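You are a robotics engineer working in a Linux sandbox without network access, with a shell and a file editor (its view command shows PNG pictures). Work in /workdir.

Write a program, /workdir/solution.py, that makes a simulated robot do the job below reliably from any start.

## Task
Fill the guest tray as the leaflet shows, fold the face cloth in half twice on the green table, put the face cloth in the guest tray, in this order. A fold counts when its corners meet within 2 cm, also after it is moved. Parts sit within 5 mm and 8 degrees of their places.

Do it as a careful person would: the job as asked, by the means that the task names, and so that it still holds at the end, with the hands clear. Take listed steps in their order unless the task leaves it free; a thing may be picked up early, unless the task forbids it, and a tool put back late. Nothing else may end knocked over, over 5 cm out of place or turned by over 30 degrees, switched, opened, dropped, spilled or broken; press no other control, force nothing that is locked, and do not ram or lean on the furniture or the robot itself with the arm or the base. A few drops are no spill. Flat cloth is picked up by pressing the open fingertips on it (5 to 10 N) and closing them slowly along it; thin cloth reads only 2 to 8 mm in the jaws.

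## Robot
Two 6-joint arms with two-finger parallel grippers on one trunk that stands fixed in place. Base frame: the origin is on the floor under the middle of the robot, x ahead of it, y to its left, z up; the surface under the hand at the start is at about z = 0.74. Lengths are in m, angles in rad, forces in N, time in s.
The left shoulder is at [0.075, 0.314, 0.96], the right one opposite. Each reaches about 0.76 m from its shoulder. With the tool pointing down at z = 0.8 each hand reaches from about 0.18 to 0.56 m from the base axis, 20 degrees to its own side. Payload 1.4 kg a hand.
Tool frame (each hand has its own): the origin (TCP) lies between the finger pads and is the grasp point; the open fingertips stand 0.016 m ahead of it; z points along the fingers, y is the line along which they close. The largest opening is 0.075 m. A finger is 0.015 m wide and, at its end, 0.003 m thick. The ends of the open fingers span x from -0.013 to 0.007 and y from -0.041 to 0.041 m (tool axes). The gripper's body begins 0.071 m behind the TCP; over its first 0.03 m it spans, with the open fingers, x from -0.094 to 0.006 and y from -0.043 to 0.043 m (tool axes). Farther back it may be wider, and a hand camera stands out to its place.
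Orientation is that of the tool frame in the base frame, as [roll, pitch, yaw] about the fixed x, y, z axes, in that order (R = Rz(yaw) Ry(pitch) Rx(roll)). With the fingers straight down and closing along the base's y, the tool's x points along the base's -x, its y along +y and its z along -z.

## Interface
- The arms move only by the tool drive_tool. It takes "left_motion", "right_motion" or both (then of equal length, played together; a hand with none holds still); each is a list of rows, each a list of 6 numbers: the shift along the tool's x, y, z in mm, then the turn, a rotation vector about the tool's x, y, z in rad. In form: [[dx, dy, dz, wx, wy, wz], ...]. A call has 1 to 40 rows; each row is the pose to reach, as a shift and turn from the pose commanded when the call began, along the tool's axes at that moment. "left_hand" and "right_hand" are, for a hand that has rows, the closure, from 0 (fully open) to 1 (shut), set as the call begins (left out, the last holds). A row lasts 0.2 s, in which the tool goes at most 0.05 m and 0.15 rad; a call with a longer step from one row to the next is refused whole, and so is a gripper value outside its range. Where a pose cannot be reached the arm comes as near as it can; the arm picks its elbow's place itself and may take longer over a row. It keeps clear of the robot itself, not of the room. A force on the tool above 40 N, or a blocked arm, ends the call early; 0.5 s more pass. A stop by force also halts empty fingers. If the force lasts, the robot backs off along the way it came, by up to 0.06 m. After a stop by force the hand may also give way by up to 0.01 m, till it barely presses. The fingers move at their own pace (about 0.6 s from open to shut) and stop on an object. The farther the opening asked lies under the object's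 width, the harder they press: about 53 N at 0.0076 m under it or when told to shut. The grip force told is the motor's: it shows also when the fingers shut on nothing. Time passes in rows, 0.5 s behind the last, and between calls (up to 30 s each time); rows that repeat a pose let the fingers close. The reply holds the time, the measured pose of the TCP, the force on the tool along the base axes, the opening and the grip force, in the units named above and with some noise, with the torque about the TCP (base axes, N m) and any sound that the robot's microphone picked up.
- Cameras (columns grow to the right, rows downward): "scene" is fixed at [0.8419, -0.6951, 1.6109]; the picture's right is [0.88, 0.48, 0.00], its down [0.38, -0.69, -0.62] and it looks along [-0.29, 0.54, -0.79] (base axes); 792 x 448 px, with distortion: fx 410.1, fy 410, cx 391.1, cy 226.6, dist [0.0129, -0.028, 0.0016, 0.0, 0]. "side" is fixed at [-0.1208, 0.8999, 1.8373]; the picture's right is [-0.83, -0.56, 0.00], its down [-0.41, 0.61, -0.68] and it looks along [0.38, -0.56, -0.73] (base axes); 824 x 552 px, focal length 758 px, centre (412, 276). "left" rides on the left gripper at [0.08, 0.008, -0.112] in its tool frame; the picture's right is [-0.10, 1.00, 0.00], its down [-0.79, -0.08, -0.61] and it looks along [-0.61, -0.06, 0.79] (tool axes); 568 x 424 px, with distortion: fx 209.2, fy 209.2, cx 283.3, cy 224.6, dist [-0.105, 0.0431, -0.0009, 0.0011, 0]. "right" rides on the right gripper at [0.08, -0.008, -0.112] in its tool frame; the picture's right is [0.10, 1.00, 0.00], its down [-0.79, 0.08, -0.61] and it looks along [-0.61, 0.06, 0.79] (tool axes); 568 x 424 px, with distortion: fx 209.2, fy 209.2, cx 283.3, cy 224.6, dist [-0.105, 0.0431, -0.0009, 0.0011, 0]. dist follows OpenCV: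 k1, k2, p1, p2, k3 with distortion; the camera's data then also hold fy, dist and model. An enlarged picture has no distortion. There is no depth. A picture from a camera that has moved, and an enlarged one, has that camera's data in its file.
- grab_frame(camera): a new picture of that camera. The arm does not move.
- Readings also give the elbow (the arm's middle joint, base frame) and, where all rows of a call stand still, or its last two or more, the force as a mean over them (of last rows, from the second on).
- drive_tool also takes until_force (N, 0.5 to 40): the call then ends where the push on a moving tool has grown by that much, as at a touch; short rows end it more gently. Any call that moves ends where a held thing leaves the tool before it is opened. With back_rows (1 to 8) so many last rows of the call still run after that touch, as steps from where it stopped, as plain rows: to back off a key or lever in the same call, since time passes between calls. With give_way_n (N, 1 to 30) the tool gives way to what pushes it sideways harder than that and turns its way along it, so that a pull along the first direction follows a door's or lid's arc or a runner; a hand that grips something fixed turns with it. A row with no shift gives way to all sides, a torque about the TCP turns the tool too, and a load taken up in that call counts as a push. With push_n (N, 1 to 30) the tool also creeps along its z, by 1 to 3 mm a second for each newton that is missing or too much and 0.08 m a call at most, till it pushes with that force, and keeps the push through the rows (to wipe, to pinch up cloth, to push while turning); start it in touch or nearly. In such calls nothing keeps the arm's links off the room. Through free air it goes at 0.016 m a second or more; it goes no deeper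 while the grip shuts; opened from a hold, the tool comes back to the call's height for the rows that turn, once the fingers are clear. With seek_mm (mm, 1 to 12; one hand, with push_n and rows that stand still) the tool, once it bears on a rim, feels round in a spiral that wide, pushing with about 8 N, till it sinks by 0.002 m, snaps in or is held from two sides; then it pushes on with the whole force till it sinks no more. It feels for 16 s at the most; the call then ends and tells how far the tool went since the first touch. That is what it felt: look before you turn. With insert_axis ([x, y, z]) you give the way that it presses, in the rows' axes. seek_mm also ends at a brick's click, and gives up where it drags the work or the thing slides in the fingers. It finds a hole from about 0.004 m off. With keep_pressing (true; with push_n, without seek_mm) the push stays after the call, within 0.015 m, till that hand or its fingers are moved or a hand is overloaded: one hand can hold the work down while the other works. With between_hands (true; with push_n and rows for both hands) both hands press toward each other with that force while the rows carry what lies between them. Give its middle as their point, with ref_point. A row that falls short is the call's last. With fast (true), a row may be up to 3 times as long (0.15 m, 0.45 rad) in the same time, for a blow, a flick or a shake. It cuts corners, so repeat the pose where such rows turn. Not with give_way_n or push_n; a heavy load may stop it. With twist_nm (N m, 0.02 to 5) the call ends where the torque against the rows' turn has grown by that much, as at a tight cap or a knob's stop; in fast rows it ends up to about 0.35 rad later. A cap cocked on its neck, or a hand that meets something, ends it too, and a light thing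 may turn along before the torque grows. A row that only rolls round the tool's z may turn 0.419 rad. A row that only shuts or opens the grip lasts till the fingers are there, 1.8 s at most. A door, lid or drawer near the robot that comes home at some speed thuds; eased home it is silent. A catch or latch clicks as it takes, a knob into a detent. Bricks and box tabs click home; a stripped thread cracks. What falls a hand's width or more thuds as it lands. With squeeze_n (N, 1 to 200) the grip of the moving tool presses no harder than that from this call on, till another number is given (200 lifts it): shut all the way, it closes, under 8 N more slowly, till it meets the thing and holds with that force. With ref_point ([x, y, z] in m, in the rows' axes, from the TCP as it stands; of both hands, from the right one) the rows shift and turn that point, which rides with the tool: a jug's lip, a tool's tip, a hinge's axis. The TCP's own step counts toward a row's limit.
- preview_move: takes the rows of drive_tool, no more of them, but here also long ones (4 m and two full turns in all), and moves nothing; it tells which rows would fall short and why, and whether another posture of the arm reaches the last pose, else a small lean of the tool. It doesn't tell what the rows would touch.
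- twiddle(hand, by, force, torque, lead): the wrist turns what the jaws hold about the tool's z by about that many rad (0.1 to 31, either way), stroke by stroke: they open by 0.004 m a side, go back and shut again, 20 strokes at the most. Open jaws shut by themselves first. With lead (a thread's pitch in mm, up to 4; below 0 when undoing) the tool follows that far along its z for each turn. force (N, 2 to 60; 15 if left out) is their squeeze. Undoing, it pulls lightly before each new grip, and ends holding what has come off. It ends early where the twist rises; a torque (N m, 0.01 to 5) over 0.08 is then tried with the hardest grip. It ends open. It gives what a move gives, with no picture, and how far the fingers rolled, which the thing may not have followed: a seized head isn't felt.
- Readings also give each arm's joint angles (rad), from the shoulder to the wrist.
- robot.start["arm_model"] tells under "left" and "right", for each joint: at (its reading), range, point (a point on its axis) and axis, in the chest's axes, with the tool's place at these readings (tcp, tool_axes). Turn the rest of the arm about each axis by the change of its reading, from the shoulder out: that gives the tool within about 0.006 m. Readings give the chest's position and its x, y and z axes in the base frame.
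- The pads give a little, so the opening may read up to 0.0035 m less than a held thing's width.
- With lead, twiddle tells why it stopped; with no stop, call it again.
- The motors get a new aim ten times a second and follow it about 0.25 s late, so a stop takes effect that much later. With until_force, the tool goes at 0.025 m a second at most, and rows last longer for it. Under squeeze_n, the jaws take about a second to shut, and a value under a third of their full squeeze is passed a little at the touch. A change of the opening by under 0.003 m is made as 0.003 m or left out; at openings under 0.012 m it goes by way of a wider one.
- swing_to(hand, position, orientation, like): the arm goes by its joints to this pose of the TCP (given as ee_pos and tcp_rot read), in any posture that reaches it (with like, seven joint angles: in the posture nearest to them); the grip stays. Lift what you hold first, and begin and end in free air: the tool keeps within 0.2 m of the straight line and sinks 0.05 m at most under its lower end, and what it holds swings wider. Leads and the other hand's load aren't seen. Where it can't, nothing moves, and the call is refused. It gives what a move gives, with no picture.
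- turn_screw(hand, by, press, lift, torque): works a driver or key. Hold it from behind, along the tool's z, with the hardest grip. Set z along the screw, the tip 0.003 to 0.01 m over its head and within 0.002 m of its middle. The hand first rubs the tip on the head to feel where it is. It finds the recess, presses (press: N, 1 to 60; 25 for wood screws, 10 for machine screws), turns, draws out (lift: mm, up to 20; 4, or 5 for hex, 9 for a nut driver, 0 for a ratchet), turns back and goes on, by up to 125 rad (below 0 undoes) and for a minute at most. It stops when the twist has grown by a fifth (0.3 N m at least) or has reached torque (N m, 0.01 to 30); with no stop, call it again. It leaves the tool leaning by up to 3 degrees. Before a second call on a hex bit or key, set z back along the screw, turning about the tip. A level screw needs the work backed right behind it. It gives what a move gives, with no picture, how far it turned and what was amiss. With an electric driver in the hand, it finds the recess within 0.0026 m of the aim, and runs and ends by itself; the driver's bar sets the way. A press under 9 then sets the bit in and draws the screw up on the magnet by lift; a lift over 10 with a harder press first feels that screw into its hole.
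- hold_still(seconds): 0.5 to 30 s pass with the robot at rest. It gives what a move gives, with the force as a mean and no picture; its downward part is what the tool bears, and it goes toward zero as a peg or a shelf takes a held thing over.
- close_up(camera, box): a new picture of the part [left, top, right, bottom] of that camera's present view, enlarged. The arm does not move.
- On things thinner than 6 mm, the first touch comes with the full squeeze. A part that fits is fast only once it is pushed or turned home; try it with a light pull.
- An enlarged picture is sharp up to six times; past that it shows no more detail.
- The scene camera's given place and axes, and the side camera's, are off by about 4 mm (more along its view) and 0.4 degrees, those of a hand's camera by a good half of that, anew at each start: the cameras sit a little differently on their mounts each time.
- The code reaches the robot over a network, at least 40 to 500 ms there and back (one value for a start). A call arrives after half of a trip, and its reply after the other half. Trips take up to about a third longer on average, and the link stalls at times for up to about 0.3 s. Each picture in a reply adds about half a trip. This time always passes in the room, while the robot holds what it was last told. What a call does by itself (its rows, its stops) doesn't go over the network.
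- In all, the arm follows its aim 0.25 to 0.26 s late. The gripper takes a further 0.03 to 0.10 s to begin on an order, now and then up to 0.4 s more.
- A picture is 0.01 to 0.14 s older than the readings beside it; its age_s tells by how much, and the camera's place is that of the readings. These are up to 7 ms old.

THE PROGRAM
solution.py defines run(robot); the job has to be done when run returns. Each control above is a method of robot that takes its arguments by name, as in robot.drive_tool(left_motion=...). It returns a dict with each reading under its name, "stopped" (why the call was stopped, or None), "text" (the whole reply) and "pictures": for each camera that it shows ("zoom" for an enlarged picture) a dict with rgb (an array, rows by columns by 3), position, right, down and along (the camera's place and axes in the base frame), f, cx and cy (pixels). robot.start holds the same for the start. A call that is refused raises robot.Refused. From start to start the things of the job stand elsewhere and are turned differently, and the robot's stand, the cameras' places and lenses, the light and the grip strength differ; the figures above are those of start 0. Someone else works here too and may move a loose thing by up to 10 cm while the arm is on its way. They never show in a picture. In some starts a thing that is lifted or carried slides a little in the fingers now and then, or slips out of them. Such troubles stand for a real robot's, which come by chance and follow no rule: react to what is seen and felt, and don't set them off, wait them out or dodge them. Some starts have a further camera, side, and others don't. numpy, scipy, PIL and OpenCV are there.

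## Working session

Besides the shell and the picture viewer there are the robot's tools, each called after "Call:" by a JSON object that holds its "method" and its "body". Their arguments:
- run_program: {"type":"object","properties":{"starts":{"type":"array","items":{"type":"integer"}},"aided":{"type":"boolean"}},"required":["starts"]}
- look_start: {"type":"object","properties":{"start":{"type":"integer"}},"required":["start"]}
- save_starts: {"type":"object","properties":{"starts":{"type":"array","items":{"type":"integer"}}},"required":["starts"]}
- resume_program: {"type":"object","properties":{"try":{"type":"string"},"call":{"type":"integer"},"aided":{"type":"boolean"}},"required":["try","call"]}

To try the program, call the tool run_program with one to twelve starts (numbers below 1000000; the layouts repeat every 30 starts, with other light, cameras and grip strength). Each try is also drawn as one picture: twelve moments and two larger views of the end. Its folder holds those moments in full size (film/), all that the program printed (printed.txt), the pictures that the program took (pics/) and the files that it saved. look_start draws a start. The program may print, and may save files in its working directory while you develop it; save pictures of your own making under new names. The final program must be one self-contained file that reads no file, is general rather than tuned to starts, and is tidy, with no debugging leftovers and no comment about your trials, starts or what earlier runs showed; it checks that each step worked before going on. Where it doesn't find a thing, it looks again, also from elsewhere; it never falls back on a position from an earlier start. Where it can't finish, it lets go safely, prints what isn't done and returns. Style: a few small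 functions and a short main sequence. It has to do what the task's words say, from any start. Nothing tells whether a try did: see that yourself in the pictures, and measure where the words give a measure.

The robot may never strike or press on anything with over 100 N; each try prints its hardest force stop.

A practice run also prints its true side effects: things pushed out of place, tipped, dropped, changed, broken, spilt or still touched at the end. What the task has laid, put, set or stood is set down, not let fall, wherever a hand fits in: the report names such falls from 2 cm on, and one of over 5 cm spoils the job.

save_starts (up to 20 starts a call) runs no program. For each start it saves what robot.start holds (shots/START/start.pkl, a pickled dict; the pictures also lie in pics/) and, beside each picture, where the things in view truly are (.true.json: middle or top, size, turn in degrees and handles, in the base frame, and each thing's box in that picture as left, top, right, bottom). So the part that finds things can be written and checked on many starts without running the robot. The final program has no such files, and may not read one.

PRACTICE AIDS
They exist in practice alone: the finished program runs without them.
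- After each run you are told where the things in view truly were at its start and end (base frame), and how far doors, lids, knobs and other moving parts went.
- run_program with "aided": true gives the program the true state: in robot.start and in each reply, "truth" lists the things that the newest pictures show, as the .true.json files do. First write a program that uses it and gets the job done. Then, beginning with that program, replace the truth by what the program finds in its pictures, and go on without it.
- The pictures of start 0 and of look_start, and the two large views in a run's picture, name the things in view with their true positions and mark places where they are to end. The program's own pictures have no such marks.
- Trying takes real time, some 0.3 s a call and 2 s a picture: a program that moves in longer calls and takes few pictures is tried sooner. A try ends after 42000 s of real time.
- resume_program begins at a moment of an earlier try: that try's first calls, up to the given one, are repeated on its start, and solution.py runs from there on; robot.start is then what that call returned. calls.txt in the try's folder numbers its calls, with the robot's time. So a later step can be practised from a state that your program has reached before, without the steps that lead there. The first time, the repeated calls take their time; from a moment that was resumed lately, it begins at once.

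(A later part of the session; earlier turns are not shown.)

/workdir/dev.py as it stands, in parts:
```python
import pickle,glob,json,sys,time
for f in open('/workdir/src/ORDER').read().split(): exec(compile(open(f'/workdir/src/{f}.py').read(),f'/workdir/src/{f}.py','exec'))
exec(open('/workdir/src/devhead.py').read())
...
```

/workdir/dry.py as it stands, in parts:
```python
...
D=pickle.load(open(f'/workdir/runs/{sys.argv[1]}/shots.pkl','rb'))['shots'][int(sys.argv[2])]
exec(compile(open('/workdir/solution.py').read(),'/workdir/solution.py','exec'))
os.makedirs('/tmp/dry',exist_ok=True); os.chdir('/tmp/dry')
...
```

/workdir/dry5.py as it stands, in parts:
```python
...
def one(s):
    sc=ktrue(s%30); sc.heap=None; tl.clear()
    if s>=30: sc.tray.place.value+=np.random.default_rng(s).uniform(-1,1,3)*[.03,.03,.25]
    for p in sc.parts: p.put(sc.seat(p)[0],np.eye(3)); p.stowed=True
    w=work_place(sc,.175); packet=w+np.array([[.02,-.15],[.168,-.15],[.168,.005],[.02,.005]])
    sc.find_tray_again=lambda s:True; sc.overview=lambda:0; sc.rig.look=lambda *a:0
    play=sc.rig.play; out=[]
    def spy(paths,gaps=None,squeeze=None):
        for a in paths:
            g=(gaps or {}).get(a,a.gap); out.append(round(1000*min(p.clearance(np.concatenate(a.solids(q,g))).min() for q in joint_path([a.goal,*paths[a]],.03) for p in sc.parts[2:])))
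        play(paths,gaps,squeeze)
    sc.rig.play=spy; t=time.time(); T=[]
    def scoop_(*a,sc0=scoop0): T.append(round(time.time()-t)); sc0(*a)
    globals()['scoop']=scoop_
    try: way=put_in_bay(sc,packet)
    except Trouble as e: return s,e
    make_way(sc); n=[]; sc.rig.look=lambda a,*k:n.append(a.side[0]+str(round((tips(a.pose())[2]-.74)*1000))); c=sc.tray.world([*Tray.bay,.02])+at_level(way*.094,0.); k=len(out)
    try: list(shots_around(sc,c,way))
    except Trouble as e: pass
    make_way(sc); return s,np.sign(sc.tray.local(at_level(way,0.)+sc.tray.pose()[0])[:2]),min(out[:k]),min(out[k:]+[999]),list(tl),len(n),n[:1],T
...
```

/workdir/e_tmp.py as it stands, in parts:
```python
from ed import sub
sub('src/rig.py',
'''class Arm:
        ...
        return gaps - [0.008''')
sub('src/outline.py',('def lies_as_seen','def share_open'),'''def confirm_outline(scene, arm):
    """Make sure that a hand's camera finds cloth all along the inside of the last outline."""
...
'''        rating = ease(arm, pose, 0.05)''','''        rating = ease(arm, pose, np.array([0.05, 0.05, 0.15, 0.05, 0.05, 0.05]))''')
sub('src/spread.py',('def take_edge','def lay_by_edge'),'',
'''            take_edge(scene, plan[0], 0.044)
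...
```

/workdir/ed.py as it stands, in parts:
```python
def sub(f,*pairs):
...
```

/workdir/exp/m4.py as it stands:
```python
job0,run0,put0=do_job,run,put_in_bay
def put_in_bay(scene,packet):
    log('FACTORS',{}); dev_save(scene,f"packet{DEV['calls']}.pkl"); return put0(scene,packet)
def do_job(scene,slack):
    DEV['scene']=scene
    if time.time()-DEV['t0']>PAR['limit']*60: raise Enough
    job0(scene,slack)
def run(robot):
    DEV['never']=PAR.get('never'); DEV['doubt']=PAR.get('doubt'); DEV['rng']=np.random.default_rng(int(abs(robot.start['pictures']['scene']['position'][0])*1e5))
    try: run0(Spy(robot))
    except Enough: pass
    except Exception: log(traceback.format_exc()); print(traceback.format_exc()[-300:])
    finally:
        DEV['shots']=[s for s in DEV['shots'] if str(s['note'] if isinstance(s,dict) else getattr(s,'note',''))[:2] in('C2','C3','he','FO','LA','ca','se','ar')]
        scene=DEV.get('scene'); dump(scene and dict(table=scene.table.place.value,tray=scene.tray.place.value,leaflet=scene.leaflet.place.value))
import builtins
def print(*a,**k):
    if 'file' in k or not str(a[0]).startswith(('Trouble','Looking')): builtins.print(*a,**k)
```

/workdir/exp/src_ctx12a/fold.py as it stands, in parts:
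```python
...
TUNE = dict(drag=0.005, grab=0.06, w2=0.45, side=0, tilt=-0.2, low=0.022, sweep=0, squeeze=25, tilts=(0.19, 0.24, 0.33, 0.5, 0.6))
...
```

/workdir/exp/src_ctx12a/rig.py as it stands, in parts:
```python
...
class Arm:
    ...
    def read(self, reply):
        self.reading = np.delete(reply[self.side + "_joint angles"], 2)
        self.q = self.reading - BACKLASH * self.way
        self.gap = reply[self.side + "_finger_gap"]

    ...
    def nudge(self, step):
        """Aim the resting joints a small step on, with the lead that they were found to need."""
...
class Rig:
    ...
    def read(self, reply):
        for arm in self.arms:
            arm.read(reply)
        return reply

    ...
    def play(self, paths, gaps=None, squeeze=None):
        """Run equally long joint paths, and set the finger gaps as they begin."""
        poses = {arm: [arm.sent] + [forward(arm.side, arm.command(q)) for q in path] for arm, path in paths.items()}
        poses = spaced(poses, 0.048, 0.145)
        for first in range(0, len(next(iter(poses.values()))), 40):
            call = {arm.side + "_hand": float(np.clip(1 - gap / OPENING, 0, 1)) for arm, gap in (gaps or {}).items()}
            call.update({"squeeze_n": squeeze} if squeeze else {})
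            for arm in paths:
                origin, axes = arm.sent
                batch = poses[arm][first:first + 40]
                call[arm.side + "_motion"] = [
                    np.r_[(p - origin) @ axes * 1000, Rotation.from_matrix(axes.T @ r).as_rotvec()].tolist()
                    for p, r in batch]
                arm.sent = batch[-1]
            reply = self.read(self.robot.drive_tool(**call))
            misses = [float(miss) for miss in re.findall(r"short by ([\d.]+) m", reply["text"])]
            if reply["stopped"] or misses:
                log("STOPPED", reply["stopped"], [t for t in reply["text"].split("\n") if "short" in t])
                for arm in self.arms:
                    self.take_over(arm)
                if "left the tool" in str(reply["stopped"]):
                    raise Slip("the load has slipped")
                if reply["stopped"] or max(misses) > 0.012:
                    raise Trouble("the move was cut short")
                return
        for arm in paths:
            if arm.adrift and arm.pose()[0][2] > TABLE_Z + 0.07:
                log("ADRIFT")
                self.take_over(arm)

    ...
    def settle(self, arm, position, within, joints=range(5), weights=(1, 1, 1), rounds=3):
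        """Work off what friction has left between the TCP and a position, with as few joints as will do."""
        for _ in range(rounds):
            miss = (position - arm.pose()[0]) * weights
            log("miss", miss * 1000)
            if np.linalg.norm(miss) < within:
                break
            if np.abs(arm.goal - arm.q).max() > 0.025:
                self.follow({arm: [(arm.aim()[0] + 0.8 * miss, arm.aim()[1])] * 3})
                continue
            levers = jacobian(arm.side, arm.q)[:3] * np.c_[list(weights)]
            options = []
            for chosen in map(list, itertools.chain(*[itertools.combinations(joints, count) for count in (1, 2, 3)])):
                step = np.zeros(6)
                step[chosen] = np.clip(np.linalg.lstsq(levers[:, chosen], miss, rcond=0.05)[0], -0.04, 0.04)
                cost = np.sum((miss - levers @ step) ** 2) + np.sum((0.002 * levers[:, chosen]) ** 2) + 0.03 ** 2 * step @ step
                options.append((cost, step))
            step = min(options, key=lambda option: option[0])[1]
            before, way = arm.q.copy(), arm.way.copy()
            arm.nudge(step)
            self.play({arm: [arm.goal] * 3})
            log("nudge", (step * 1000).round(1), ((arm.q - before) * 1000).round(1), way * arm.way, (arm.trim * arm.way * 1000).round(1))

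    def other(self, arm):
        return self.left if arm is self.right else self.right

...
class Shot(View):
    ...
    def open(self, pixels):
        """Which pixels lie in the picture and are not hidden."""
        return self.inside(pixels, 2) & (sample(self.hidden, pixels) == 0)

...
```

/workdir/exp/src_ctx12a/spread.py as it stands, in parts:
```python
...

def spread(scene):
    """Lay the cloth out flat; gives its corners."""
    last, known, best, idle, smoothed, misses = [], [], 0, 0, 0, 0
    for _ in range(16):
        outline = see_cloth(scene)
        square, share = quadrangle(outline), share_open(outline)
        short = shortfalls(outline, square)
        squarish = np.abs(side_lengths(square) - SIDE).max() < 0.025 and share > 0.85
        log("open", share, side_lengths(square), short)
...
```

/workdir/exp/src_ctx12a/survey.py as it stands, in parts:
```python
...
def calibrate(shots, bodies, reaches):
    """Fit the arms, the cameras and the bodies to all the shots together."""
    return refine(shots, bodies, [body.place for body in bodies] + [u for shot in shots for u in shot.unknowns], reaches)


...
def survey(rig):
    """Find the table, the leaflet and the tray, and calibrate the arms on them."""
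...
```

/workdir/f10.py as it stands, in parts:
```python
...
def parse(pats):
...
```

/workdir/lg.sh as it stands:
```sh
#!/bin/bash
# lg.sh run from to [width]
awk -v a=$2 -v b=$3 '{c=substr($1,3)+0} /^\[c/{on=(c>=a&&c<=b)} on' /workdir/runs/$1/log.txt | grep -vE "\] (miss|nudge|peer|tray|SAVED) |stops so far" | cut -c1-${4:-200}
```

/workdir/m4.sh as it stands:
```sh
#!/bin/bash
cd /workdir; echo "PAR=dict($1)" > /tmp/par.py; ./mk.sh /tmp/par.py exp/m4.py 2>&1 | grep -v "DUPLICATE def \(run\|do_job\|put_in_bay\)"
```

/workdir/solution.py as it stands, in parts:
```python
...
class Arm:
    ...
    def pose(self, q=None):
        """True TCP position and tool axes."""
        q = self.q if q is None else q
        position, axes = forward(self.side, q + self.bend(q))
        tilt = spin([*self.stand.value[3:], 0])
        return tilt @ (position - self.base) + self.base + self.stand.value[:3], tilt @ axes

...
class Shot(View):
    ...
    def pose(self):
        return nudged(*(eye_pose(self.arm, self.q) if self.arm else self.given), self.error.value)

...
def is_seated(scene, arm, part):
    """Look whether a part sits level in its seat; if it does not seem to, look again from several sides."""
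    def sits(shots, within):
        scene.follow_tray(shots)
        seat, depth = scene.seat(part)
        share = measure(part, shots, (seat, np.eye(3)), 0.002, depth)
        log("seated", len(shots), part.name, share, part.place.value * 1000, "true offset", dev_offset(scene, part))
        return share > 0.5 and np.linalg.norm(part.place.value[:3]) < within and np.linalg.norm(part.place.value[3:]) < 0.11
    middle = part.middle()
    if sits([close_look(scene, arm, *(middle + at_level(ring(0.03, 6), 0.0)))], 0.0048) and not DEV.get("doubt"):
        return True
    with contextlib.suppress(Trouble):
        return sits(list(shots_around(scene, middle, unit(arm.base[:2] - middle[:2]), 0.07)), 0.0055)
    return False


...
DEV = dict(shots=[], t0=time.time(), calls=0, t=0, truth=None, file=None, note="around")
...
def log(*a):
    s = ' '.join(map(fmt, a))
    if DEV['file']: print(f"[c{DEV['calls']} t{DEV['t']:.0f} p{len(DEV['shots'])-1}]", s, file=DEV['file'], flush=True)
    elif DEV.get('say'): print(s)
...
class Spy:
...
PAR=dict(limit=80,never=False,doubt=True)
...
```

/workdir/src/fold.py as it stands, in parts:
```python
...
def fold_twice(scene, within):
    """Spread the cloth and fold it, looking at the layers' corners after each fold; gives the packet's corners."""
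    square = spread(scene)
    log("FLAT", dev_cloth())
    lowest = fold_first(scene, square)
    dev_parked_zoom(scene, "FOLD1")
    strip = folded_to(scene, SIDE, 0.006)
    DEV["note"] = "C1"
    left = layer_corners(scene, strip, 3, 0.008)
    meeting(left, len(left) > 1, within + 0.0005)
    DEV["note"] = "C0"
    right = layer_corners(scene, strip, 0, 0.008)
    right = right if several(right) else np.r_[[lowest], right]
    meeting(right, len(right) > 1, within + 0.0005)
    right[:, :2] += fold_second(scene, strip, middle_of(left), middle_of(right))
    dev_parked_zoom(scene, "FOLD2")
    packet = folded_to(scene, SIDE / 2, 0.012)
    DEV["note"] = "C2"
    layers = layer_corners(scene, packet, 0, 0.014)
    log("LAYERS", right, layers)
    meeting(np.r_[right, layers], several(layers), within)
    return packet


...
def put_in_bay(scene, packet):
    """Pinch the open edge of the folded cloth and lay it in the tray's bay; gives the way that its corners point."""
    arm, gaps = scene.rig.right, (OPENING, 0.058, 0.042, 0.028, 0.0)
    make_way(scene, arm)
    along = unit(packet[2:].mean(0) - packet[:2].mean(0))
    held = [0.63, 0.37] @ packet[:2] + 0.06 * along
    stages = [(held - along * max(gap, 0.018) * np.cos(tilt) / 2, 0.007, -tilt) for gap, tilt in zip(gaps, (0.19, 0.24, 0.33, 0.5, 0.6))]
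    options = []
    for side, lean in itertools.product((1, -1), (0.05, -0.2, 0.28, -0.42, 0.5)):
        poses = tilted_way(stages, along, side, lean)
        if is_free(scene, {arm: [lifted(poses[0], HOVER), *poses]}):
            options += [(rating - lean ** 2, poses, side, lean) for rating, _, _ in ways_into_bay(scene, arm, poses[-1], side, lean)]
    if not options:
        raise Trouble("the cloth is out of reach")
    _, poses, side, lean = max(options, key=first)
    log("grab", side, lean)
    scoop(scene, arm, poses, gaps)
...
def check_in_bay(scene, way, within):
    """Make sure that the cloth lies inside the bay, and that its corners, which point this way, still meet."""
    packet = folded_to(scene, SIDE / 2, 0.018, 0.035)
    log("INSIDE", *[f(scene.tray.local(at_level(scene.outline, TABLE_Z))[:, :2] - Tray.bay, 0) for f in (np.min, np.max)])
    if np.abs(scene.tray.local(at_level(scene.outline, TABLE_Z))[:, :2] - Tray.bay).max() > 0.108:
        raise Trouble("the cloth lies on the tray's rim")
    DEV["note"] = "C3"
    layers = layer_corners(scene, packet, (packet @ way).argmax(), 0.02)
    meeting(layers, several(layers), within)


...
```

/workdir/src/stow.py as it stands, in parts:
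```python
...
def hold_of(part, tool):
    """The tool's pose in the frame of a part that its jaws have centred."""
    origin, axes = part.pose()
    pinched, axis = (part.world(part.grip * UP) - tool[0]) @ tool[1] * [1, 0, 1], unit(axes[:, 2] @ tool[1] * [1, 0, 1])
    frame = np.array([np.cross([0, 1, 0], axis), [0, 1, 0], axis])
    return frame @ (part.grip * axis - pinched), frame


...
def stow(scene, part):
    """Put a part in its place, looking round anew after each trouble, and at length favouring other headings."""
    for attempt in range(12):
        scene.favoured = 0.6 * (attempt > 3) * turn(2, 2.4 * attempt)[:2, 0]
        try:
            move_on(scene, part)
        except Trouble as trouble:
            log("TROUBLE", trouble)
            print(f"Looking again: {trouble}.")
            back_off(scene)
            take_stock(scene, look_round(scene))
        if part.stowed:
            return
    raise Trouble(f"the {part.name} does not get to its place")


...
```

```bash
cd /workdir && sed -i 's/itertools.product((1, -1), (0.05, -0.2, 0.28, -0.42, 0.5)):/itertools.product((1, -1), (0.05, -0.2, 0.28, -0.42, 0.5, 0.7)):/' src/fold.py && sed -i 's/\[.03,.03,.25\]/([.03,.03,.25] if s<120 else [.05,.05,.6])/' dry5.py && timeout 570 python3 dry5.py '[6,15,25,50,45,80,96]+list(range(120,180))' | awk '/reach|room|way/ || !/\[0.5\] [56]/ || $(NF-5)<17 || $(NF-4)<17' | paste - -; cat src/kin.py | head -30; cat src/survey.py
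```

```text
6 [-1.  1.] 33 30 [0.2] 4 ['r100'] [0]	15 [-1.  1.] 33 30 [0.2] 4 ['r100'] [0]
25 [-1.  1.] 39 25 [0.35] 6 ['r100'] [1]	50 the cloth is out of reach
45 [-1.  1.] 28 30 [0.05] 4 ['r100'] [0]	80 [-1.  1.] 28 32 [0.05] 4 ['r100'] [0]
96 [-1.  1.] 45 30 [0.05] 4 ['r100'] [1]	139 [ 1. -1.] 42 62 [0.5] 4 ['r60'] [1]
153 [-1.  1.] 33 30 [0.2] 4 ['r100'] [0]	165 [-1.  1.] 28 30 [0.05] 4 ['r100'] [0]
174 [-1.  1.] 33 29 [0.2] 4 ['r100'] [0]	
import contextlib
import itertools
import re

import cv2
import numpy as np
from scipy import ndimage, optimize
from scipy.linalg import block_diag
from scipy.spatial import ConvexHull, cKDTree
from scipy.spatial.transform import Rotation, Slerp

# ---------------------------------------------------------------- kinematics

TABLE_Z = 0.74
SIDES = {"left": 1, "right": -1}
BASE_X, BASE_Y, SHOULDER_Z, SHOULDER_OUT = 0.06, 0.3, 0.96, 0.02
UPPER_ARM, FOREARM, FOREARM_BEND, WRIST = 0.264, np.hypot(0.245, 0.06), np.arctan2(0.06, 0.245), 0.074
WRIST_TO_TCP = np.array([0.044, 0.0, 0.1663])
TOOL_AT_REST = np.array([[0.0, 0, 1], [0, 1, 0], [-1, 0, 0]])
UP = np.array([0.0, 0.0, 1.0])


def turn(axis, angle):
    """Rotation matrix about the x (0), y (1) or z (2) axis."""
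    i, j = (axis + 1) % 3, (axis + 2) % 3
    m = np.eye(3)
    m[i, i] = m[j, j] = np.cos(angle)
    m[j, i] = np.sin(angle)
    m[i, j] = -m[j, i]
    return m


# ---------------------------------------------------- survey and calibration

# Inward bearing, distance and height of the TCP; inward heading, lean and inward roll of the tool.
LOOKOUTS = [(0.35, 0.24, 1.02, 0, 0.1, 0), (0.1, 0.33, 0.97, 0, 0, 1.2), (0.0, 0.4, 0.92, 0, 0.1, 0.2),
            (0.3, 0.3, 0.92, 1.3, 0.35, -1.0), (0.5, 0.26, 0.9, 0, -0.35, 0), (0.9, 0.36, 0.97, 0, 0.05, -1.3),
            (0.9, 0.47, 0.92, -1.0, 0.35, 0.6), (0.5, 0.42, 1.05, 0, 0.55, 0), (0.7, 0.6, 0.89, 0, 0.65, 0)]


def lookout(arm, bearing, distance, height, heading, lean, roll):
    inward = -SIDES[arm.side]
    position = at_level(arm.base + distance * turn(2, inward * bearing)[:, 0], height)
    return inverse(arm.side, position, hand_axes(inward * (bearing + heading), lean, inward * roll))


def parking_posture(rig, arm):
    """A folded posture that keeps out of the scene camera's view of the table."""
    lens = rig.lenses["scene"]
    costs = []
    postures = [np.array([swivel, -0.5, 1.9, 1.2, np.pi / 2, 0]) for swivel in (-0.3, -0.7, -1.1, -1.5)]
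    for q in postures:
        shadow = lens.on_level(lens.project(np.concatenate(arm.solids(q))), TABLE_Z)
        costs.append(np.mean(box_distance(shadow[:, :2], (0.17, -0.55), (0.9, 0.55)) < 0) - 0.01 * q[0])
    return postures[np.argmin(costs)]


def calibrate(shots, bodies, reaches):
    """Fit the arms, the cameras and the bodies to all the shots together."""
    return refine(shots, bodies, [body.place for body in bodies] + [u for shot in shots for u in shot.unknowns], reaches)


def tour(rig):
    """A shot from the scene camera and one from each of the hands' lookouts."""
    rig.swing({arm: arm.parked for arm in rig.arms})
    shots = [rig.look()]
    for arm in rig.arms:
        for place in LOOKOUTS:
            rig.swing({arm: lookout(arm, *place)})
            rig.rest()
            shots.append(rig.look(arm))
        rig.swing({arm: arm.parked})
    return shots


def survey(rig):
    """Find the table, the leaflet and the tray, and calibrate the arms on them."""
    for arm in rig.arms:
        arm.parked = parking_posture(rig, arm)
        arm.parked_bulk = arm.bulk(arm.parked)
    shots = tour(rig)
    table = find_table(shots)
    for arm in rig.arms:
        refine([shot for shot in shots if shot.arm is arm], [table], [arm.offsets, arm.stand], (48, 32, 16))
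    share = calibrate(shots, [table], (12, 6))
    log("table", share)
    leaflet = rig.screen = find_leaflet([shot for shot in shots if shot.arm and shot.position[2] > 1.07], table)
    for shot in shots:
        shot.screen = leaflet
        shot.hide(leaflet.corners(), 0.005)
    tray = find_tray(shots)
    close = rig.look(None, tray.world(1.15 * Tray.corners))
    close.hide(leaflet.corners(), 0.005)
    share = calibrate(shots + [close], [table, tray], (12, 6, 3, 3))
    log("calibration", share)
    if share < 0.6:
        raise Trouble("the table and the tray are not found")
    return table, tray, leaflet, shots
```

```bash
cd /workdir && sed -i 's/(0.05, -0.2, 0.28, -0.42, 0.5, 0.7)):$/(0.05, -0.2, 0.28, -0.42, 0.5)):/' src/fold.py && python3 - <<'E'
from ed import sub
sub('exp/m4.py',"    try: run0(Spy(robot))","    DEV['doubt']=DEV['rng'].random()<PAR.get('doubt',0)\n    try: run0(Spy(robot))")
sub('src/fold.py','> 0.108:','> 0.105:')
sub('src/survey.py','''    share = calibrate(shots, [table], (12, 6))
    log("table", share)
''','''    calibrate(shots, [table], (12, 6))
''')
sub('src/rig.py','''            step = min(options, key=lambda option: option[0])[1]
            before, way = arm.q.copy(), arm.way.copy()
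            arm.nudge(step)
''','''            arm.nudge(min(options, key=first)[1])
''',('            log("nudge"','\n    def other'),'',
'''        for first in range(0, len(next(iter(poses.values()))), 40):''','''        for row in range(0, len(next(iter(poses.values()))), 40):''','poses[arm][first:first + 40]','poses[arm][row:row + 40]')
E
cat > final.py <<'E'
import ast,re,sys,builtins,collections
src=''.join(open(f'/workdir/src/{f}.py').read() for f in open('/workdir/src/ORDER').read().split())
src=open('/workdir/src/header.txt').read()+src.replace(' and not DEV.get("doubt")','')
drop=set()
for n in ast.walk(ast.parse(src)):
    if isinstance(n,ast.Expr) and isinstance(n.value,ast.Call) and isinstance(n.value.func,ast.Name) and re.fullmatch(r'log|keep|dev_\w+',n.value.func.id) \
       or isinstance(n,ast.Assign) and ast.unparse(n.targets[0]).startswith('DEV['):
        drop|=set(range(n.lineno,n.end_lineno+1))
src=''.join(l for i,l in enumerate(src.splitlines(True),1) if i not in drop)
assert not re.search(r'\bDEV\b|dev_|(?<!np\.)\blog\(|TUNE|truth|traceback',src)
tree=ast.parse(src)
used=collections.Counter([n.id for n in ast.walk(tree) if isinstance(n,ast.Name) and isinstance(n.ctx,ast.Load)]+[n.attr for n in ast.walk(tree) if isinstance(n,ast.Attribute) and isinstance(n.ctx,ast.Load)])
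top=set()
for n in tree.body:
    if isinstance(n,(ast.Import,ast.ImportFrom)): top|={a.asname or a.name for a in n.names}
    elif isinstance(n,(ast.FunctionDef,ast.ClassDef)): assert n.name not in top,n.name; top.add(n.name)
    else: top|={m.id for m in ast.walk(n) if isinstance(m,ast.Name) and isinstance(m.ctx,ast.Store)}
print('unused',[t for t in top if not used[t]],[n.name for n in ast.walk(tree) if isinstance(n,ast.FunctionDef) and not used[n.name] and n.name[0]!='_'],{n.attr for n in ast.walk(tree) if isinstance(n,ast.Attribute) and not used[n.attr]})
for f in [n for c in [tree]+[c for c in tree.body if isinstance(c,ast.ClassDef)] for n in c.body if isinstance(n,ast.FunctionDef)]:
    st={m.id for m in ast.walk(f) if isinstance(m,ast.Name) and isinstance(m.ctx,ast.Store)}|{m.arg for m in ast.walk(f) if isinstance(m,ast.arg)}|{m.name for m in ast.walk(f) if m is not f and isinstance(m,(ast.FunctionDef,ast.ExceptHandler)) and m.name}
    ld={m.id for m in ast.walk(f) if isinstance(m,ast.Name) and isinstance(m.ctx,ast.Load)}
    if st-ld-{'_','self'}: print('unused in',f.name,st-ld-{'_','self'})
    if ld-st-top-set(dir(builtins)): print('UNDEFINED in',f.name,ld-st-top-set(dir(builtins)))
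    if st&top: print('shadows in',f.name,st&top)
print(len(src.splitlines()),'lines; longest',max(map(len,src.splitlines())),sum(len(l)>130 for l in src.splitlines()))
open(sys.argv[1] if len(sys.argv)>1 else '/workdir/solution.py','w').write(src)
E
cat > src/header.txt <<'E'
"""Fill the guest tray, fold the face cloth in half twice, and lay it in the tray.

The arms are first calibrated on the edges of the table and the tray. Each part is then found, picked and set
into its seat under a hand's camera. The crumpled cloth is spread, folded and carried to the tray's bay; its
corners are looked at after each of these steps, and it is folded anew unless they meet.
"""
E
python3 final.py /tmp/clean.py; ./m4.sh "limit=100,never=False,doubt=.3"; python3 -c "import solution"
```

```text
unused ['run', 'optimize', 'Slerp'] ['run'] set()
shadows in turn {'angle'}
shadows in wrap {'angle'}
shadows in spaced {'way', 'angle'}
shadows in find_oblong {'angle'}
shadows in find_tray {'angle'}
shadows in likeness {'way'}
shadows in measure {'spread'}
shadows in leeway_to_turn {'angle'}
shadows in best_approach {'angle'}
unused in hold_of {'origin'}
shadows in leftwards {'way'}
shadows in angle_of {'way'}
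shadows in straight_edges {'likeness'}
shadows in sight_corner {'angle'}
shadows in shifted {'way'}
shadows in footings {'way'}
shadows in is_free {'way'}
shadows in let_go {'way'}
shadows in smooth_out {'way'}
shadows in lay_by_edge {'way', 'likeness'}
shadows in lay_by_tip {'way'}
unused in spread {'trouble'}
shadows in spread {'way'}
shadows in stroke {'angle'}
shadows in edge_starts {'way', 'angle'}
shadows in lay_lower_half {'way'}
shadows in fold_second {'way', 'angle'}
shadows in ways_into_bay {'way'}
shadows in put_in_bay {'way'}
shadows in check_in_bay {'way'}
shadows in do_job {'way'}
shadows in __init__ {'spread'}
shadows in follow {'way'}
unused in outlines {'eye'}
shadows in put {'spread'}
2399 lines; longest 140 11
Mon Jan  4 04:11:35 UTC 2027
```

```bash
cd /workdir && python3 - <<'E'
from ed import sub
import re
sub('src/kin.py','from scipy import ndimage, optimize','from scipy import ndimage','Rotation, Slerp','Rotation')
sub('src/stow.py','''    origin, axes = part.pose()
    pinched,''','''    axes = part.pose()[1]
    pinched,''')
sub('src/spread.py','def spread(scene):','def spread_cloth(scene):','''            log("TROUBLE", trouble)
''','''            log("TROUBLE", trouble)
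            print(f"Looking again: {trouble}.")
''')
sub('src/fold.py','square = spread(scene)','square = spread_cloth(scene)')
for f in ('src/spread.py','src/outline.py'):
    s=open(f).read(); open(f,'w').write(s.replace('likeness','cornered'))
E
./m4.sh "limit=100,never=False,doubt=.3"; python3 -c "import solution"; python3 final.py /tmp/clean.py | grep -v shadows
```

```text
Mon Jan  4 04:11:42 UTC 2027
unused ['run'] ['run'] set()
unused in outlines {'eye'}
2400 lines; longest 140 11
```

Call:
{"method": "run_program", "body": {"starts": [66,75,60,62,65,88,85,63], "aided": true}}

```text
start 66: the program ran to its end; ended at 4532 s after 1902 calls; force stops 2, the hardest at 49 N; side effects: none; picture: runs/070_start66/film.png
truly, at the start (base frame, m): guest tray middle [0.49, -0.192, 0.753], turned 168.0 degrees; round soap dish middle [0.748, 0.284, 0.751], turned 126.0 degrees; round honey soap middle [0.634, 0.195, 0.754], turned -131.0 degrees; hand salve pot middle [0.694, 0.431, 0.761], turned -4.0 degrees; votive candle middle [0.386, 0.182, 0.765], turned -64.0 degrees; lip balm tube middle [0.422, 0.314, 0.773], turned -93.0 degrees; face cloth middle [0.539, 0.109, 0.761], its own corners [[0.557, 0.1, 0.743], [0.585, 0.01, 0.751], [0.576, 0.011, 0.771], [0.579, 0.244, 0.743]], 26% lying open; green table top [0.66, 0.05, 0.74], turned -90.0 degrees; guest tray top [0.501, -0.142, 0.746], turned 168.0 degrees
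truly, at the end (base frame, m): guest tray middle [0.489, -0.192, 0.753], turned 168.0 degrees; round soap dish middle [0.529, -0.303, 0.757], turned -88.0 degrees; round honey soap middle [0.529, -0.303, 0.766], turned 9.0 degrees; hand salve pot middle [0.445, -0.308, 0.767], turned -150.0 degrees; votive candle middle [0.4, -0.258, 0.771], turned 138.0 degrees; lip balm tube middle [0.468, -0.258, 0.779], turned 118.0 degrees; face cloth middle [0.504, -0.144, 0.762], its own corners [[0.563, -0.212, 0.771], [0.558, -0.214, 0.75], [0.568, -0.203, 0.758], [0.574, -0.21, 0.759]], 24% lying open; green table top [0.66, 0.05, 0.74], turned -90.0 degrees; guest tray top [0.501, -0.142, 0.746], turned 168.0 degrees; guest tray leaflet middle [0.809, -0.013, 0.873], turned -97.0 degrees

start 75: the program ran to its end; ended at 4318 s after 2094 calls; force stops 0; side effects: none; picture: runs/070_start75/film.png
truly, at the start (base frame, m): guest tray middle [0.518, -0.189, 0.753], turned 151.0 degrees; round soap dish middle [0.342, 0.327, 0.751], turned -60.0 degrees; round honey soap middle [0.486, 0.377, 0.754], turned -136.0 degrees; hand salve pot middle [0.595, 0.382, 0.761], turned -56.0 degrees; votive candle middle [0.362, 0.191, 0.765], turned 25.0 degrees; lip balm tube middle [0.547, 0.261, 0.773], turned -108.0 degrees; face cloth middle [0.471, 0.131, 0.762], its own corners [[0.49, 0.128, 0.743], [0.506, 0.029, 0.75], [0.504, 0.021, 0.757], [0.504, 0.271, 0.743]], 26% lying open; green table top [0.61, 0.05, 0.74], turned -90.0 degrees; guest tray top [0.543, -0.143, 0.746], turned 151.0 degrees
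truly, at the end (base frame, m): guest tray middle [0.518, -0.189, 0.753], turned 151.0 degrees; round soap dish middle [0.522, -0.305, 0.757], turned -167.0 degrees; round honey soap middle [0.523, -0.306, 0.766], turned 93.0 degrees; hand salve pot middle [0.442, -0.288, 0.767], turned -119.0 degrees; votive candle middle [0.413, -0.225, 0.771], turned -85.0 degrees; lip balm tube middle [0.48, -0.244, 0.779], turned -179.0 degrees; face cloth middle [0.516, 0.18, 0.748], its own corners [[0.353, 0.202, 0.748], [0.593, 0.367, 0.752], [0.458, 0.155, 0.759], [0.558, -0.002, 0.747]], 60% lying open; green table top [0.61, 0.05, 0.74], turned -90.0 degrees; guest tray top [0.543, -0.143, 0.746], turned 151.0 degrees; guest tray leaflet middle [0.82, 0.066, 0.873], turned -89.0 degrees

start 60: the program ran to its end; ended at 1366 s after 655 calls; force stops 0; side effects: none; picture: runs/070_start60/film.png
truly, at the start (base frame, m): guest tray middle [0.494, -0.181, 0.753], turned 104.0 degrees; round soap dish middle [0.314, 0.438, 0.751], turned 122.0 degrees; round honey soap middle [0.547, 0.342, 0.754], turned -68.0 degrees; hand salve pot middle [0.645, 0.225, 0.761], turned -125.0 degrees; votive candle middle [0.38, 0.326, 0.765], turned -129.0 degrees; lip balm tube middle [0.373, 0.241, 0.773], turned -109.0 degrees; face cloth middle [0.483, 0.064, 0.763], its own corners [[0.505, 0.058, 0.743], [0.509, -0.043, 0.747], [0.458, 0.081, 0.798], [0.541, 0.178, 0.743]], 24% lying open; green table top [0.61, 0.05, 0.74], turned -90.0 degrees; guest tray top [0.545, -0.169, 0.746], turned 104.0 degrees
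truly, at the end (base frame, m): guest tray middle [0.494, -0.181, 0.753], turned 104.0 degrees; round soap dish middle [0.412, -0.263, 0.757], turned -34.0 degrees; round honey soap middle [0.412, -0.264, 0.766], turned -117.0 degrees; hand salve pot middle [0.37, -0.192, 0.767], turned -146.0 degrees; votive candle middle [0.398, -0.127, 0.771], turned 166.0 degrees; lip balm tube middle [0.426, -0.19, 0.779], turned -180.0 degrees; face cloth middle [0.541, -0.164, 0.76], its own corners [[0.517, -0.254, 0.765], [0.505, -0.252, 0.759], [0.506, -0.254, 0.749], [0.508, -0.247, 0.781]], 26% lying open; green table top [0.61, 0.05, 0.74], turned -90.0 degrees; guest tray top [0.545, -0.169, 0.746], turned 104.0 degrees
Done: the tray is filled and the folded cloth lies in it.

start 62: the program ran to its end; ended at 5597 s after 3220 calls; force stops 0; side effects: guest soap is still touched; picture: runs/070_start62/film.png
truly, at the start (base frame, m): guest tray middle [0.522, -0.146, 0.753], turned 103.0 degrees; round soap dish middle [0.659, 0.436, 0.751], turned 175.0 degrees; round honey soap middle [0.313, 0.382, 0.754], turned 87.0 degrees; hand salve pot middle [0.537, 0.484, 0.761], turned 3.0 degrees; votive candle middle [0.368, 0.18, 0.765], turned 54.0 degrees; lip balm tube middle [0.462, 0.41, 0.773], turned -51.0 degrees; face cloth middle [0.516, 0.185, 0.763], its own corners [[0.541, 0.176, 0.743], [0.511, 0.074, 0.749], [0.559, 0.18, 0.791], [0.593, 0.284, 0.743]], 23% lying open; green table top [0.61, 0.1, 0.74], turned -90.0 degrees; guest tray top [0.572, -0.134, 0.746], turned 103.0 degrees
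truly, at the end (base frame, m): guest tray middle [0.522, -0.146, 0.753], turned 103.0 degrees; round soap dish middle [0.438, -0.227, 0.757], turned 64.0 degrees; round honey soap middle [0.246, -0.369, 1.054], turned -64.0 degrees; hand salve pot middle [0.395, -0.154, 0.767], turned -67.0 degrees; votive candle middle [0.425, -0.091, 0.771], turned 23.0 degrees; lip balm tube middle [0.453, -0.154, 0.779], turned -103.0 degrees; face cloth middle [0.455, 0.195, 0.763], its own corners [[0.427, 0.119, 0.743], [0.397, 0.134, 0.743], [0.429, 0.114, 0.769], [0.438, 0.105, 0.755]], 19% lying open; green table top [0.61, 0.1, 0.74], turned -90.0 degrees; guest tray top [0.572, -0.134, 0.746], turned 103.0 degrees

start 65: the program ran to its end; ended at 3193 s after 1321 calls; force stops 3, the hardest at 55 N; side effects: none; picture: runs/070_start65/film.png
truly, at the start (base frame, m): guest tray middle [0.514, -0.254, 0.753], turned 116.0 degrees; round soap dish middle [0.642, 0.275, 0.751], turned 13.0 degrees; round honey soap middle [0.39, 0.206, 0.754], turned 178.0 degrees; hand salve pot middle [0.595, 0.081, 0.761], turned 59.0 degrees; votive candle middle [0.495, 0.369, 0.765], turned -48.0 degrees; lip balm tube middle [0.553, 0.281, 0.773], turned -115.0 degrees; face cloth middle [0.489, 0.059, 0.761], its own corners [[0.507, 0.05, 0.743], [0.535, -0.04, 0.751], [0.526, -0.039, 0.771], [0.529, 0.194, 0.743]], 26% lying open; green table top [0.61, 0.0, 0.74], turned -90.0 degrees; guest tray top [0.561, -0.231, 0.746], turned 116.0 degrees
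truly, at the end (base frame, m): guest tray middle [0.514, -0.254, 0.753], turned 116.0 degrees; round soap dish middle [0.451, -0.351, 0.757], turned -86.0 degrees; round honey soap middle [0.453, -0.352, 0.766], turned 95.0 degrees; hand salve pot middle [0.395, -0.289, 0.767], turned 9.0 degrees; votive candle middle [0.409, -0.224, 0.771], turned -60.0 degrees; lip balm tube middle [0.45, -0.276, 0.779], turned 153.0 degrees; face cloth middle [0.558, -0.226, 0.762], its own corners [[0.551, -0.317, 0.755], [0.552, -0.323, 0.778], [0.541, -0.312, 0.749], [0.544, -0.312, 0.755]], 25% lying open; green table top [0.61, 0.0, 0.74], turned -90.0 degrees; guest tray top [0.561, -0.231, 0.746], turned 116.0 degrees
Done: the tray is filled and the folded cloth lies in it.

start 88: the program ran to its end; ended at 1131 s after 599 calls; force stops 0; side effects: none; picture: runs/070_start88/film.png
truly, at the start (base frame, m): guest tray middle [0.444, -0.147, 0.753], turned 111.0 degrees; round soap dish middle [0.559, 0.431, 0.751], turned -29.0 degrees; round honey soap middle [0.333, 0.455, 0.754], turned 137.0 degrees; hand salve pot middle [0.584, 0.323, 0.761], turned -92.0 degrees; votive candle middle [0.258, 0.408, 0.765], turned -79.0 degrees; lip balm tube middle [0.433, 0.416, 0.773], turned -103.0 degrees; face cloth middle [0.414, 0.146, 0.762], its own corners [[0.437, 0.14, 0.743], [0.456, 0.044, 0.75], [0.454, 0.039, 0.763], [0.442, 0.288, 0.743]], 26% lying open; green table top [0.56, 0.1, 0.74], turned -90.0 degrees; guest tray top [0.493, -0.129, 0.746], turned 111.0 degrees
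truly, at the end (base frame, m): guest tray middle [0.445, -0.148, 0.753], turned 111.0 degrees; round soap dish middle [0.373, -0.239, 0.757], turned -156.0 degrees; round honey soap middle [0.375, -0.24, 0.766], turned 26.0 degrees; hand salve pot middle [0.321, -0.174, 0.767], turned -112.0 degrees; votive candle middle [0.343, -0.107, 0.771], turned 157.0 degrees; lip balm tube middle [0.38, -0.164, 0.779], turned 159.0 degrees; face cloth middle [0.486, -0.122, 0.76], its own corners [[0.478, -0.212, 0.754], [0.466, -0.205, 0.749], [0.464, -0.211, 0.769], [0.475, -0.218, 0.757]], 26% lying open; green table top [0.56, 0.1, 0.74], turned -90.0 degrees; guest tray top [0.493, -0.129, 0.746], turned 111.0 degrees
Done: the tray is filled and the folded cloth lies in it.

start 85: the program ran to its end; ended at 4417 s after 2043 calls; force stops 2, the hardest at 49 N; side effects: none; picture: runs/070_start85/film.png
truly, at the start (base frame, m): guest tray middle [0.475, -0.345, 0.753], turned 139.0 degrees; round soap dish middle [0.361, 0.287, 0.751], turned 49.0 degrees; round honey soap middle [0.368, 0.133, 0.754], turned -4.0 degrees; hand salve pot middle [0.667, 0.073, 0.761], turned -141.0 degrees; votive candle middle [0.544, 0.214, 0.765], turned -146.0 degrees; lip balm tube middle [0.427, 0.138, 0.773], turned -62.0 degrees; face cloth middle [0.489, -0.041, 0.761], its own corners [[0.507, -0.05, 0.743], [0.535, -0.14, 0.751], [0.526, -0.139, 0.771], [0.529, 0.094, 0.743]], 26% lying open; green table top [0.61, -0.1, 0.74], turned -90.0 degrees; guest tray top [0.509, -0.306, 0.746], turned 139.0 degrees
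truly, at the end (base frame, m): guest tray middle [0.475, -0.345, 0.753], turned 139.0 degrees; round soap dish middle [0.455, -0.46, 0.757], turned -65.0 degrees; round honey soap middle [0.454, -0.46, 0.766], turned -113.0 degrees; hand salve pot middle [0.379, -0.426, 0.767], turned 174.0 degrees; votive candle middle [0.364, -0.359, 0.771], turned 75.0 degrees; lip balm tube middle [0.426, -0.391, 0.779], turned -125.0 degrees; face cloth middle [0.408, 0.141, 0.75], its own corners [[0.312, 0.005, 0.743], [0.48, 0.095, 0.76], [0.353, 0.316, 0.75], [0.345, 0.018, 0.743]], 50% lying open; green table top [0.61, -0.1, 0.74], turned -90.0 degrees; guest tray top [0.509, -0.306, 0.746], turned 139.0 degrees; guest tray leaflet middle [0.827, -0.015, 0.873], turned -92.0 degrees

start 63: the program ran to its end; ended at 1583 s after 913 calls; force stops 0; side effects: none; picture: runs/070_start63/film.png
truly, at the start (base frame, m): guest tray middle [0.475, -0.27, 0.753], turned 176.0 degrees; round soap dish middle [0.513, 0.249, 0.751], turned -104.0 degrees; round honey soap middle [0.409, 0.286, 0.754], turned -87.0 degrees; hand salve pot middle [0.323, 0.177, 0.761], turned -53.0 degrees; votive candle middle [0.33, 0.036, 0.765], turned 67.0 degrees; lip balm tube middle [0.404, 0.182, 0.773], turned -85.0 degrees; face cloth middle [0.453, 0.048, 0.758], its own corners [[0.495, 0.029, 0.743], [0.515, -0.065, 0.747], [0.402, 0.035, 0.743], [0.483, 0.17, 0.743]], 31% lying open; green table top [0.61, -0.05, 0.74], turned -90.0 degrees; guest tray top [0.478, -0.218, 0.746], turned 176.0 degrees
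truly, at the end (base frame, m): guest tray middle [0.487, -0.262, 0.753], turned 166.0 degrees; round soap dish middle [0.522, -0.373, 0.757], turned 125.0 degrees; round honey soap middle [0.524, -0.373, 0.766], turned 132.0 degrees; hand salve pot middle [0.435, -0.376, 0.767], turned -63.0 degrees; votive candle middle [0.395, -0.322, 0.771], turned 17.0 degrees; lip balm tube middle [0.463, -0.326, 0.779], turned 105.0 degrees; face cloth middle [0.502, -0.208, 0.76], its own corners [[0.437, -0.135, 0.762], [0.437, -0.133, 0.749], [0.444, -0.129, 0.749], [0.443, -0.14, 0.768]], 25% lying open; green table top [0.61, -0.05, 0.74], turned -90.0 degrees; guest tray top [0.5, -0.211, 0.746], turned 166.0 degrees
Done: the tray is filled and the folded cloth lies in it.
```

```bash
cd /workdir; cat > tr.sh <<'E'
for d in runs/$1; do echo "== $d"; grep -h "TROUBLE\|RELAY\|INSIDE\|STOPPED.*\(force\|block\|short\)\|FLAT\|ACCEPT" $d/log.txt | sed -E 's/ t[0-9]* p[0-9]*//; s/(FLAT|ACCEPT).*/\1/; s/TROUBLE (the )?//; s/corners of the cloth do not meet/NOMEET/; s/^\[c([0-9]+)\]/\1/; s/INSIDE.*/BAY/; s/ +$//' | cut -c1-90 | uniq -f1 -c | sed -E 's/^ +1 //; s/^ +([0-9]+) /\1x /' | tr '\n' ';'; echo; done
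E
bash tr.sh '070_*'
```

```text
== runs/070_start60
259 FLAT;272 RELAY;372 NOMEET;491 FLAT;628 BAY;646 ACCEPT;
== runs/070_start62
342 FLAT;2x 355 RELAY;485 BAY;503 ACCEPT;583 a part has left its place;2x 669 soap is not in the fingers;3x 711 soap is out of reach;2x 763 soap is not in the fingers;2x 805 soap is out of reach;841 soap is not in the fingers;2x 860 soap is out of reach;892 soap does not get to its place;2x 895 soap is out of reach;10x 935 there is no room to put down the soap;1096 soap does not get to its place;12x 1097 there is no room to put down the soap;1289 soap does not get to its place;12x 1290 there is no room to put down the soap;1482 soap does not get to its place;12x 1483 there is no room to put down the soap;1675 soap does not get to its place;12x 1676 there is no room to put down the soap;1868 soap does not get to its place;12x 1869 there is no room to put down the soap;2061 soap does not get to its place;12x 2062 there is no room to put down the soap;2254 soap does not get to its place;12x 2255 there is no room to put down the soap;2447 soap does not get to its place;12x 2448 there is no room to put down the soap;2640 soap does not get to its place;12x 2641 there is no room to put down the soap;2833 soap does not get to its place;12x 2834 there is no room to put down the soap;3026 soap does not get to its place;12x 3027 there is no room to put down the soap;3219 soap does not get to its place;
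== runs/070_start63
64 dish is not as it was;361 FLAT;496 BAY;514 NOMEET;678 FLAT;814 BAY;832 ACCEPT;
== runs/070_start65
296 FLAT;409 STOPPED None [right hand out of reach, approached as far as the arm can: row 2 (row 2:;417 STOPPED stopped in row 2 (right hand): the force on the tool passed its limit at 44 N ;419 move was cut short;452 cloth is not in the fingers;547 FLAT;667 STOPPED stopped in row 3 (right hand): the force on the tool passed its limit at 55 N ;669 move was cut short;705 load has slipped;838 FLAT;883 NOMEET;948 FLAT;1066 STOPPED stopped in row 4 (right hand): the force on the tool passed its limit at 40 N;1068 move was cut short;1164 FLAT;1300 BAY;1312 ACCEPT;
== runs/070_start66
139 pot is not as it was;305 FLAT;426 STOPPED stopped in row 2 (right hand): the force on the tool passed its limit at 40 N ;428 move was cut short;594 FLAT;639 NOMEET;780 FLAT;826 NOMEET;1051 FLAT;1118 cloth is out of reach;1184 FLAT;1308 STOPPED stopped in row 2 (right hand): the force on the tool passed its limit at 49 N;1310 move was cut short;1438 FLAT;1484 NOMEET;1549 FLAT;1614 cloth is out of reach;1746 FLAT;1760 RELAY;1888 BAY;1900 NOMEET;
== runs/070_start75
357 FLAT;369 RELAY;405 NOMEET;501 FLAT;547 NOMEET;659 FLAT;670 RELAY;706 NOMEET;798 cloth is out of reach;893 FLAT;941 NOMEET;1216 cloth does not come to lie flat;1225 FLAT;1270 NOMEET;1354 FLAT;2x 1366 RELAY;1407 NOMEET;1507 FLAT;3x 1521 RELAY;1527 lower half of the cloth does not lie flat;2x 1797 cloth does not come to lie flat;
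== runs/070_start85
96 load has slipped;117 soap is not as it was;161 load has slipped;421 FLAT;535 STOPPED stopped in row 3 (right hand): the force on the tool passed its limit at 40 N ;537 move was cut short;636 FLAT;746 NOMEET;842 FLAT;854 RELAY;892 NOMEET;1022 FLAT;1129 NOMEET;1242 FLAT;1254 load has slipped;1336 FLAT;1384 NOMEET;1463 FLAT;1489 fold is not neat;1589 FLAT;1708 STOPPED stopped in row 3 (right hand): the force on the tool passed its limit at 49 N;1710 move was cut short;1811 FLAT;1927 STOPPED None [right hand out of reach, approached as far as the arm can: row 2 (row 2;1929 move was cut short;2015 FLAT;3x 2029 RELAY;2037 lower half of the cloth does not lie flat;
== runs/070_start88
2x 125 load has slipped;435 FLAT;448 RELAY;572 BAY;590 ACCEPT;
```

```bash
cd /workdir && ./lg.sh 070_start65 400 422 | grep -v "miss\|nudge" | cut -c1-330; ./lg.sh 070_start66 415 428 | grep -v "miss\|nudge\|scoop" | cut -c1-330;  ./lg.sh 070_start85 1920 1929 | grep -v "miss\|nudge\|scoop" | cut -c1-330; grep -h "] grab" runs/070_*/log.txt | cut -c1-40 | tr '\n' ' '
```

```text
[c403 t963 p105] C2 6 left [[294.4, 32.0, 753.6], [292.1, 43.8, 770.6], [288.8, 42.0, 750.7], [285.3, 43.0, 745.6], [290.0, 42.4, 768.8]]
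[c403 t963 p105] LAYERS [[0.2858, 0.043, 0.7492], [0.2933, 0.0437, 0.7616]] [[0.2853, 0.043, 0.7456], [0.2888, 0.042, 0.7507], [0.2944, 0.032, 0.7536], [0.29, 0.0424, 0.7688], [0.2921, 0.0438, 0.7706]
[c403 t963 p105] FACTORS {}
[c404 t970 p105] grab -1 0.5
[c409 t982 p106] STOPPED None [right hand out of reach, approached as far as the arm can: row 2 (row 2: the arm would meet the robot's body; short by 0.008 m and 0.017 rad)]
[c411 t984 p106] pressed [[[340.7699, 56.6701, 7.662], [-1.2414, -3.4575, 2.0835], [-2.4, -0.3, 5.1]]]
[c412 t986 p106] scoop 58.0 [-4.1205, -13.3915, -0.2104] [-2.1, -3.6, 16.6]
[c413 t988 p106]   >> stopped in row 3 (right hand): the held thing left the tool; the commanded pose is now the measured one
[c413 t988 p106] STOPPED stopped in row 3 (right hand): the held thing left the tool; the commanded pose is now the measured one []
[c415 t990 p106] scoop 40.6 [-4.0232, -16.3525, 0.884] [-1.2, -1.4, 4.6]
[c416 t992 p106] scoop 27.3 [-5.3202, -18.5584, -0.1488] [-7.9, -10.3, 26.5]
[c417 t994 p106]   >> stopped in row 2 (right hand): the force on the tool passed its limit at 44 N (the readings are from after the stop); the commanded pose is now the measured one
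[c417 t994 p106] STOPPED stopped in row 2 (right hand): the force on the tool passed its limit at 44 N (the readings are from after the stop); the commanded pose is now the measured one []
[c419 t996 p106] TROUBLE the move was cut short 
[c415 t947 p105] grab -1 0.5
[c420 t959 p106] pressed [[[416.2993, 42.9483, 9.1196], [-1.7287, -1.7561, 0.2802], [0.2, 1.4, 10.1]]]
[c422 t962 p106]   >> stopped in row 3 (right hand): the held thing left the tool; the commanded pose is now the measured one
[c422 t962 p106] STOPPED stopped in row 3 (right hand): the held thing left the tool; the commanded pose is now the measured one []
[c426 t966 p106]   >> stopped in row 2 (right hand): the force on the tool passed its limit at 40 N (the readings are from after the stop); the commanded pose is now the measured one
[c426 t966 p106] STOPPED stopped in row 2 (right hand): the force on the tool passed its limit at 40 N (the readings are from after the stop); the commanded pose is now the measured one []
[c428 t968 p106] TROUBLE the move was cut short 
[c1920 t4116 p462] C2 6 left [[290.2, 17.2, 768.5], [293.6, 9.9, 752.7], [284.4, 23.3, 745.7], [289.6, 16.3, 747.5]]
[c1920 t4116 p462] LAYERS [[0.2864, 0.022, 0.7458], [0.2919, 0.016, 0.7543], [0.2927, 0.017, 0.7591]] [[0.2844, 0.0233, 0.7457], [0.2896, 0.0163, 0.7475], [0.2936, 0.0099, 0.7527], [0.2902, 0.0172, 0.
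[c1920 t4116 p462] FACTORS {}
[c1921 t4124 p462] grab -1 0.5
[c1927 t4135 p463] STOPPED None [right hand out of reach, approached as far as the arm can: row 2 (row 2: the arm would meet the robot's body; short by 0.014 m and 0.052 rad)]
[c1929 t4137 p463] TROUBLE the move was cut short 
[c600 t1262 p155] grab -1 0.28 [c458 t814 p128] grab -1 0.28 [c469 t849 p131] grab -1 -0.2 [c787 t1405 p223] grab -1 -0.2 [c404 t970 p105] grab -1 0.5 [c655 t1560 p164] grab -1 0.5 [c1056 t2559 p255] grab -1 0.5 [c1270 t3076 p307] grab -1 0.5 [c415 t947 p105] grab -1 0.5 [c1297 t3127 p296] grab -1 0.5 [c1859 t4449 p427] grab -1 0.5 [c528 t1118 p137] grab -1 0.5 [c1696 t3660 p409] grab -1 0.5 [c1921 t4124 p462] grab -1 0.5 [c544 t1038 p136] grab -1 0.05 
```

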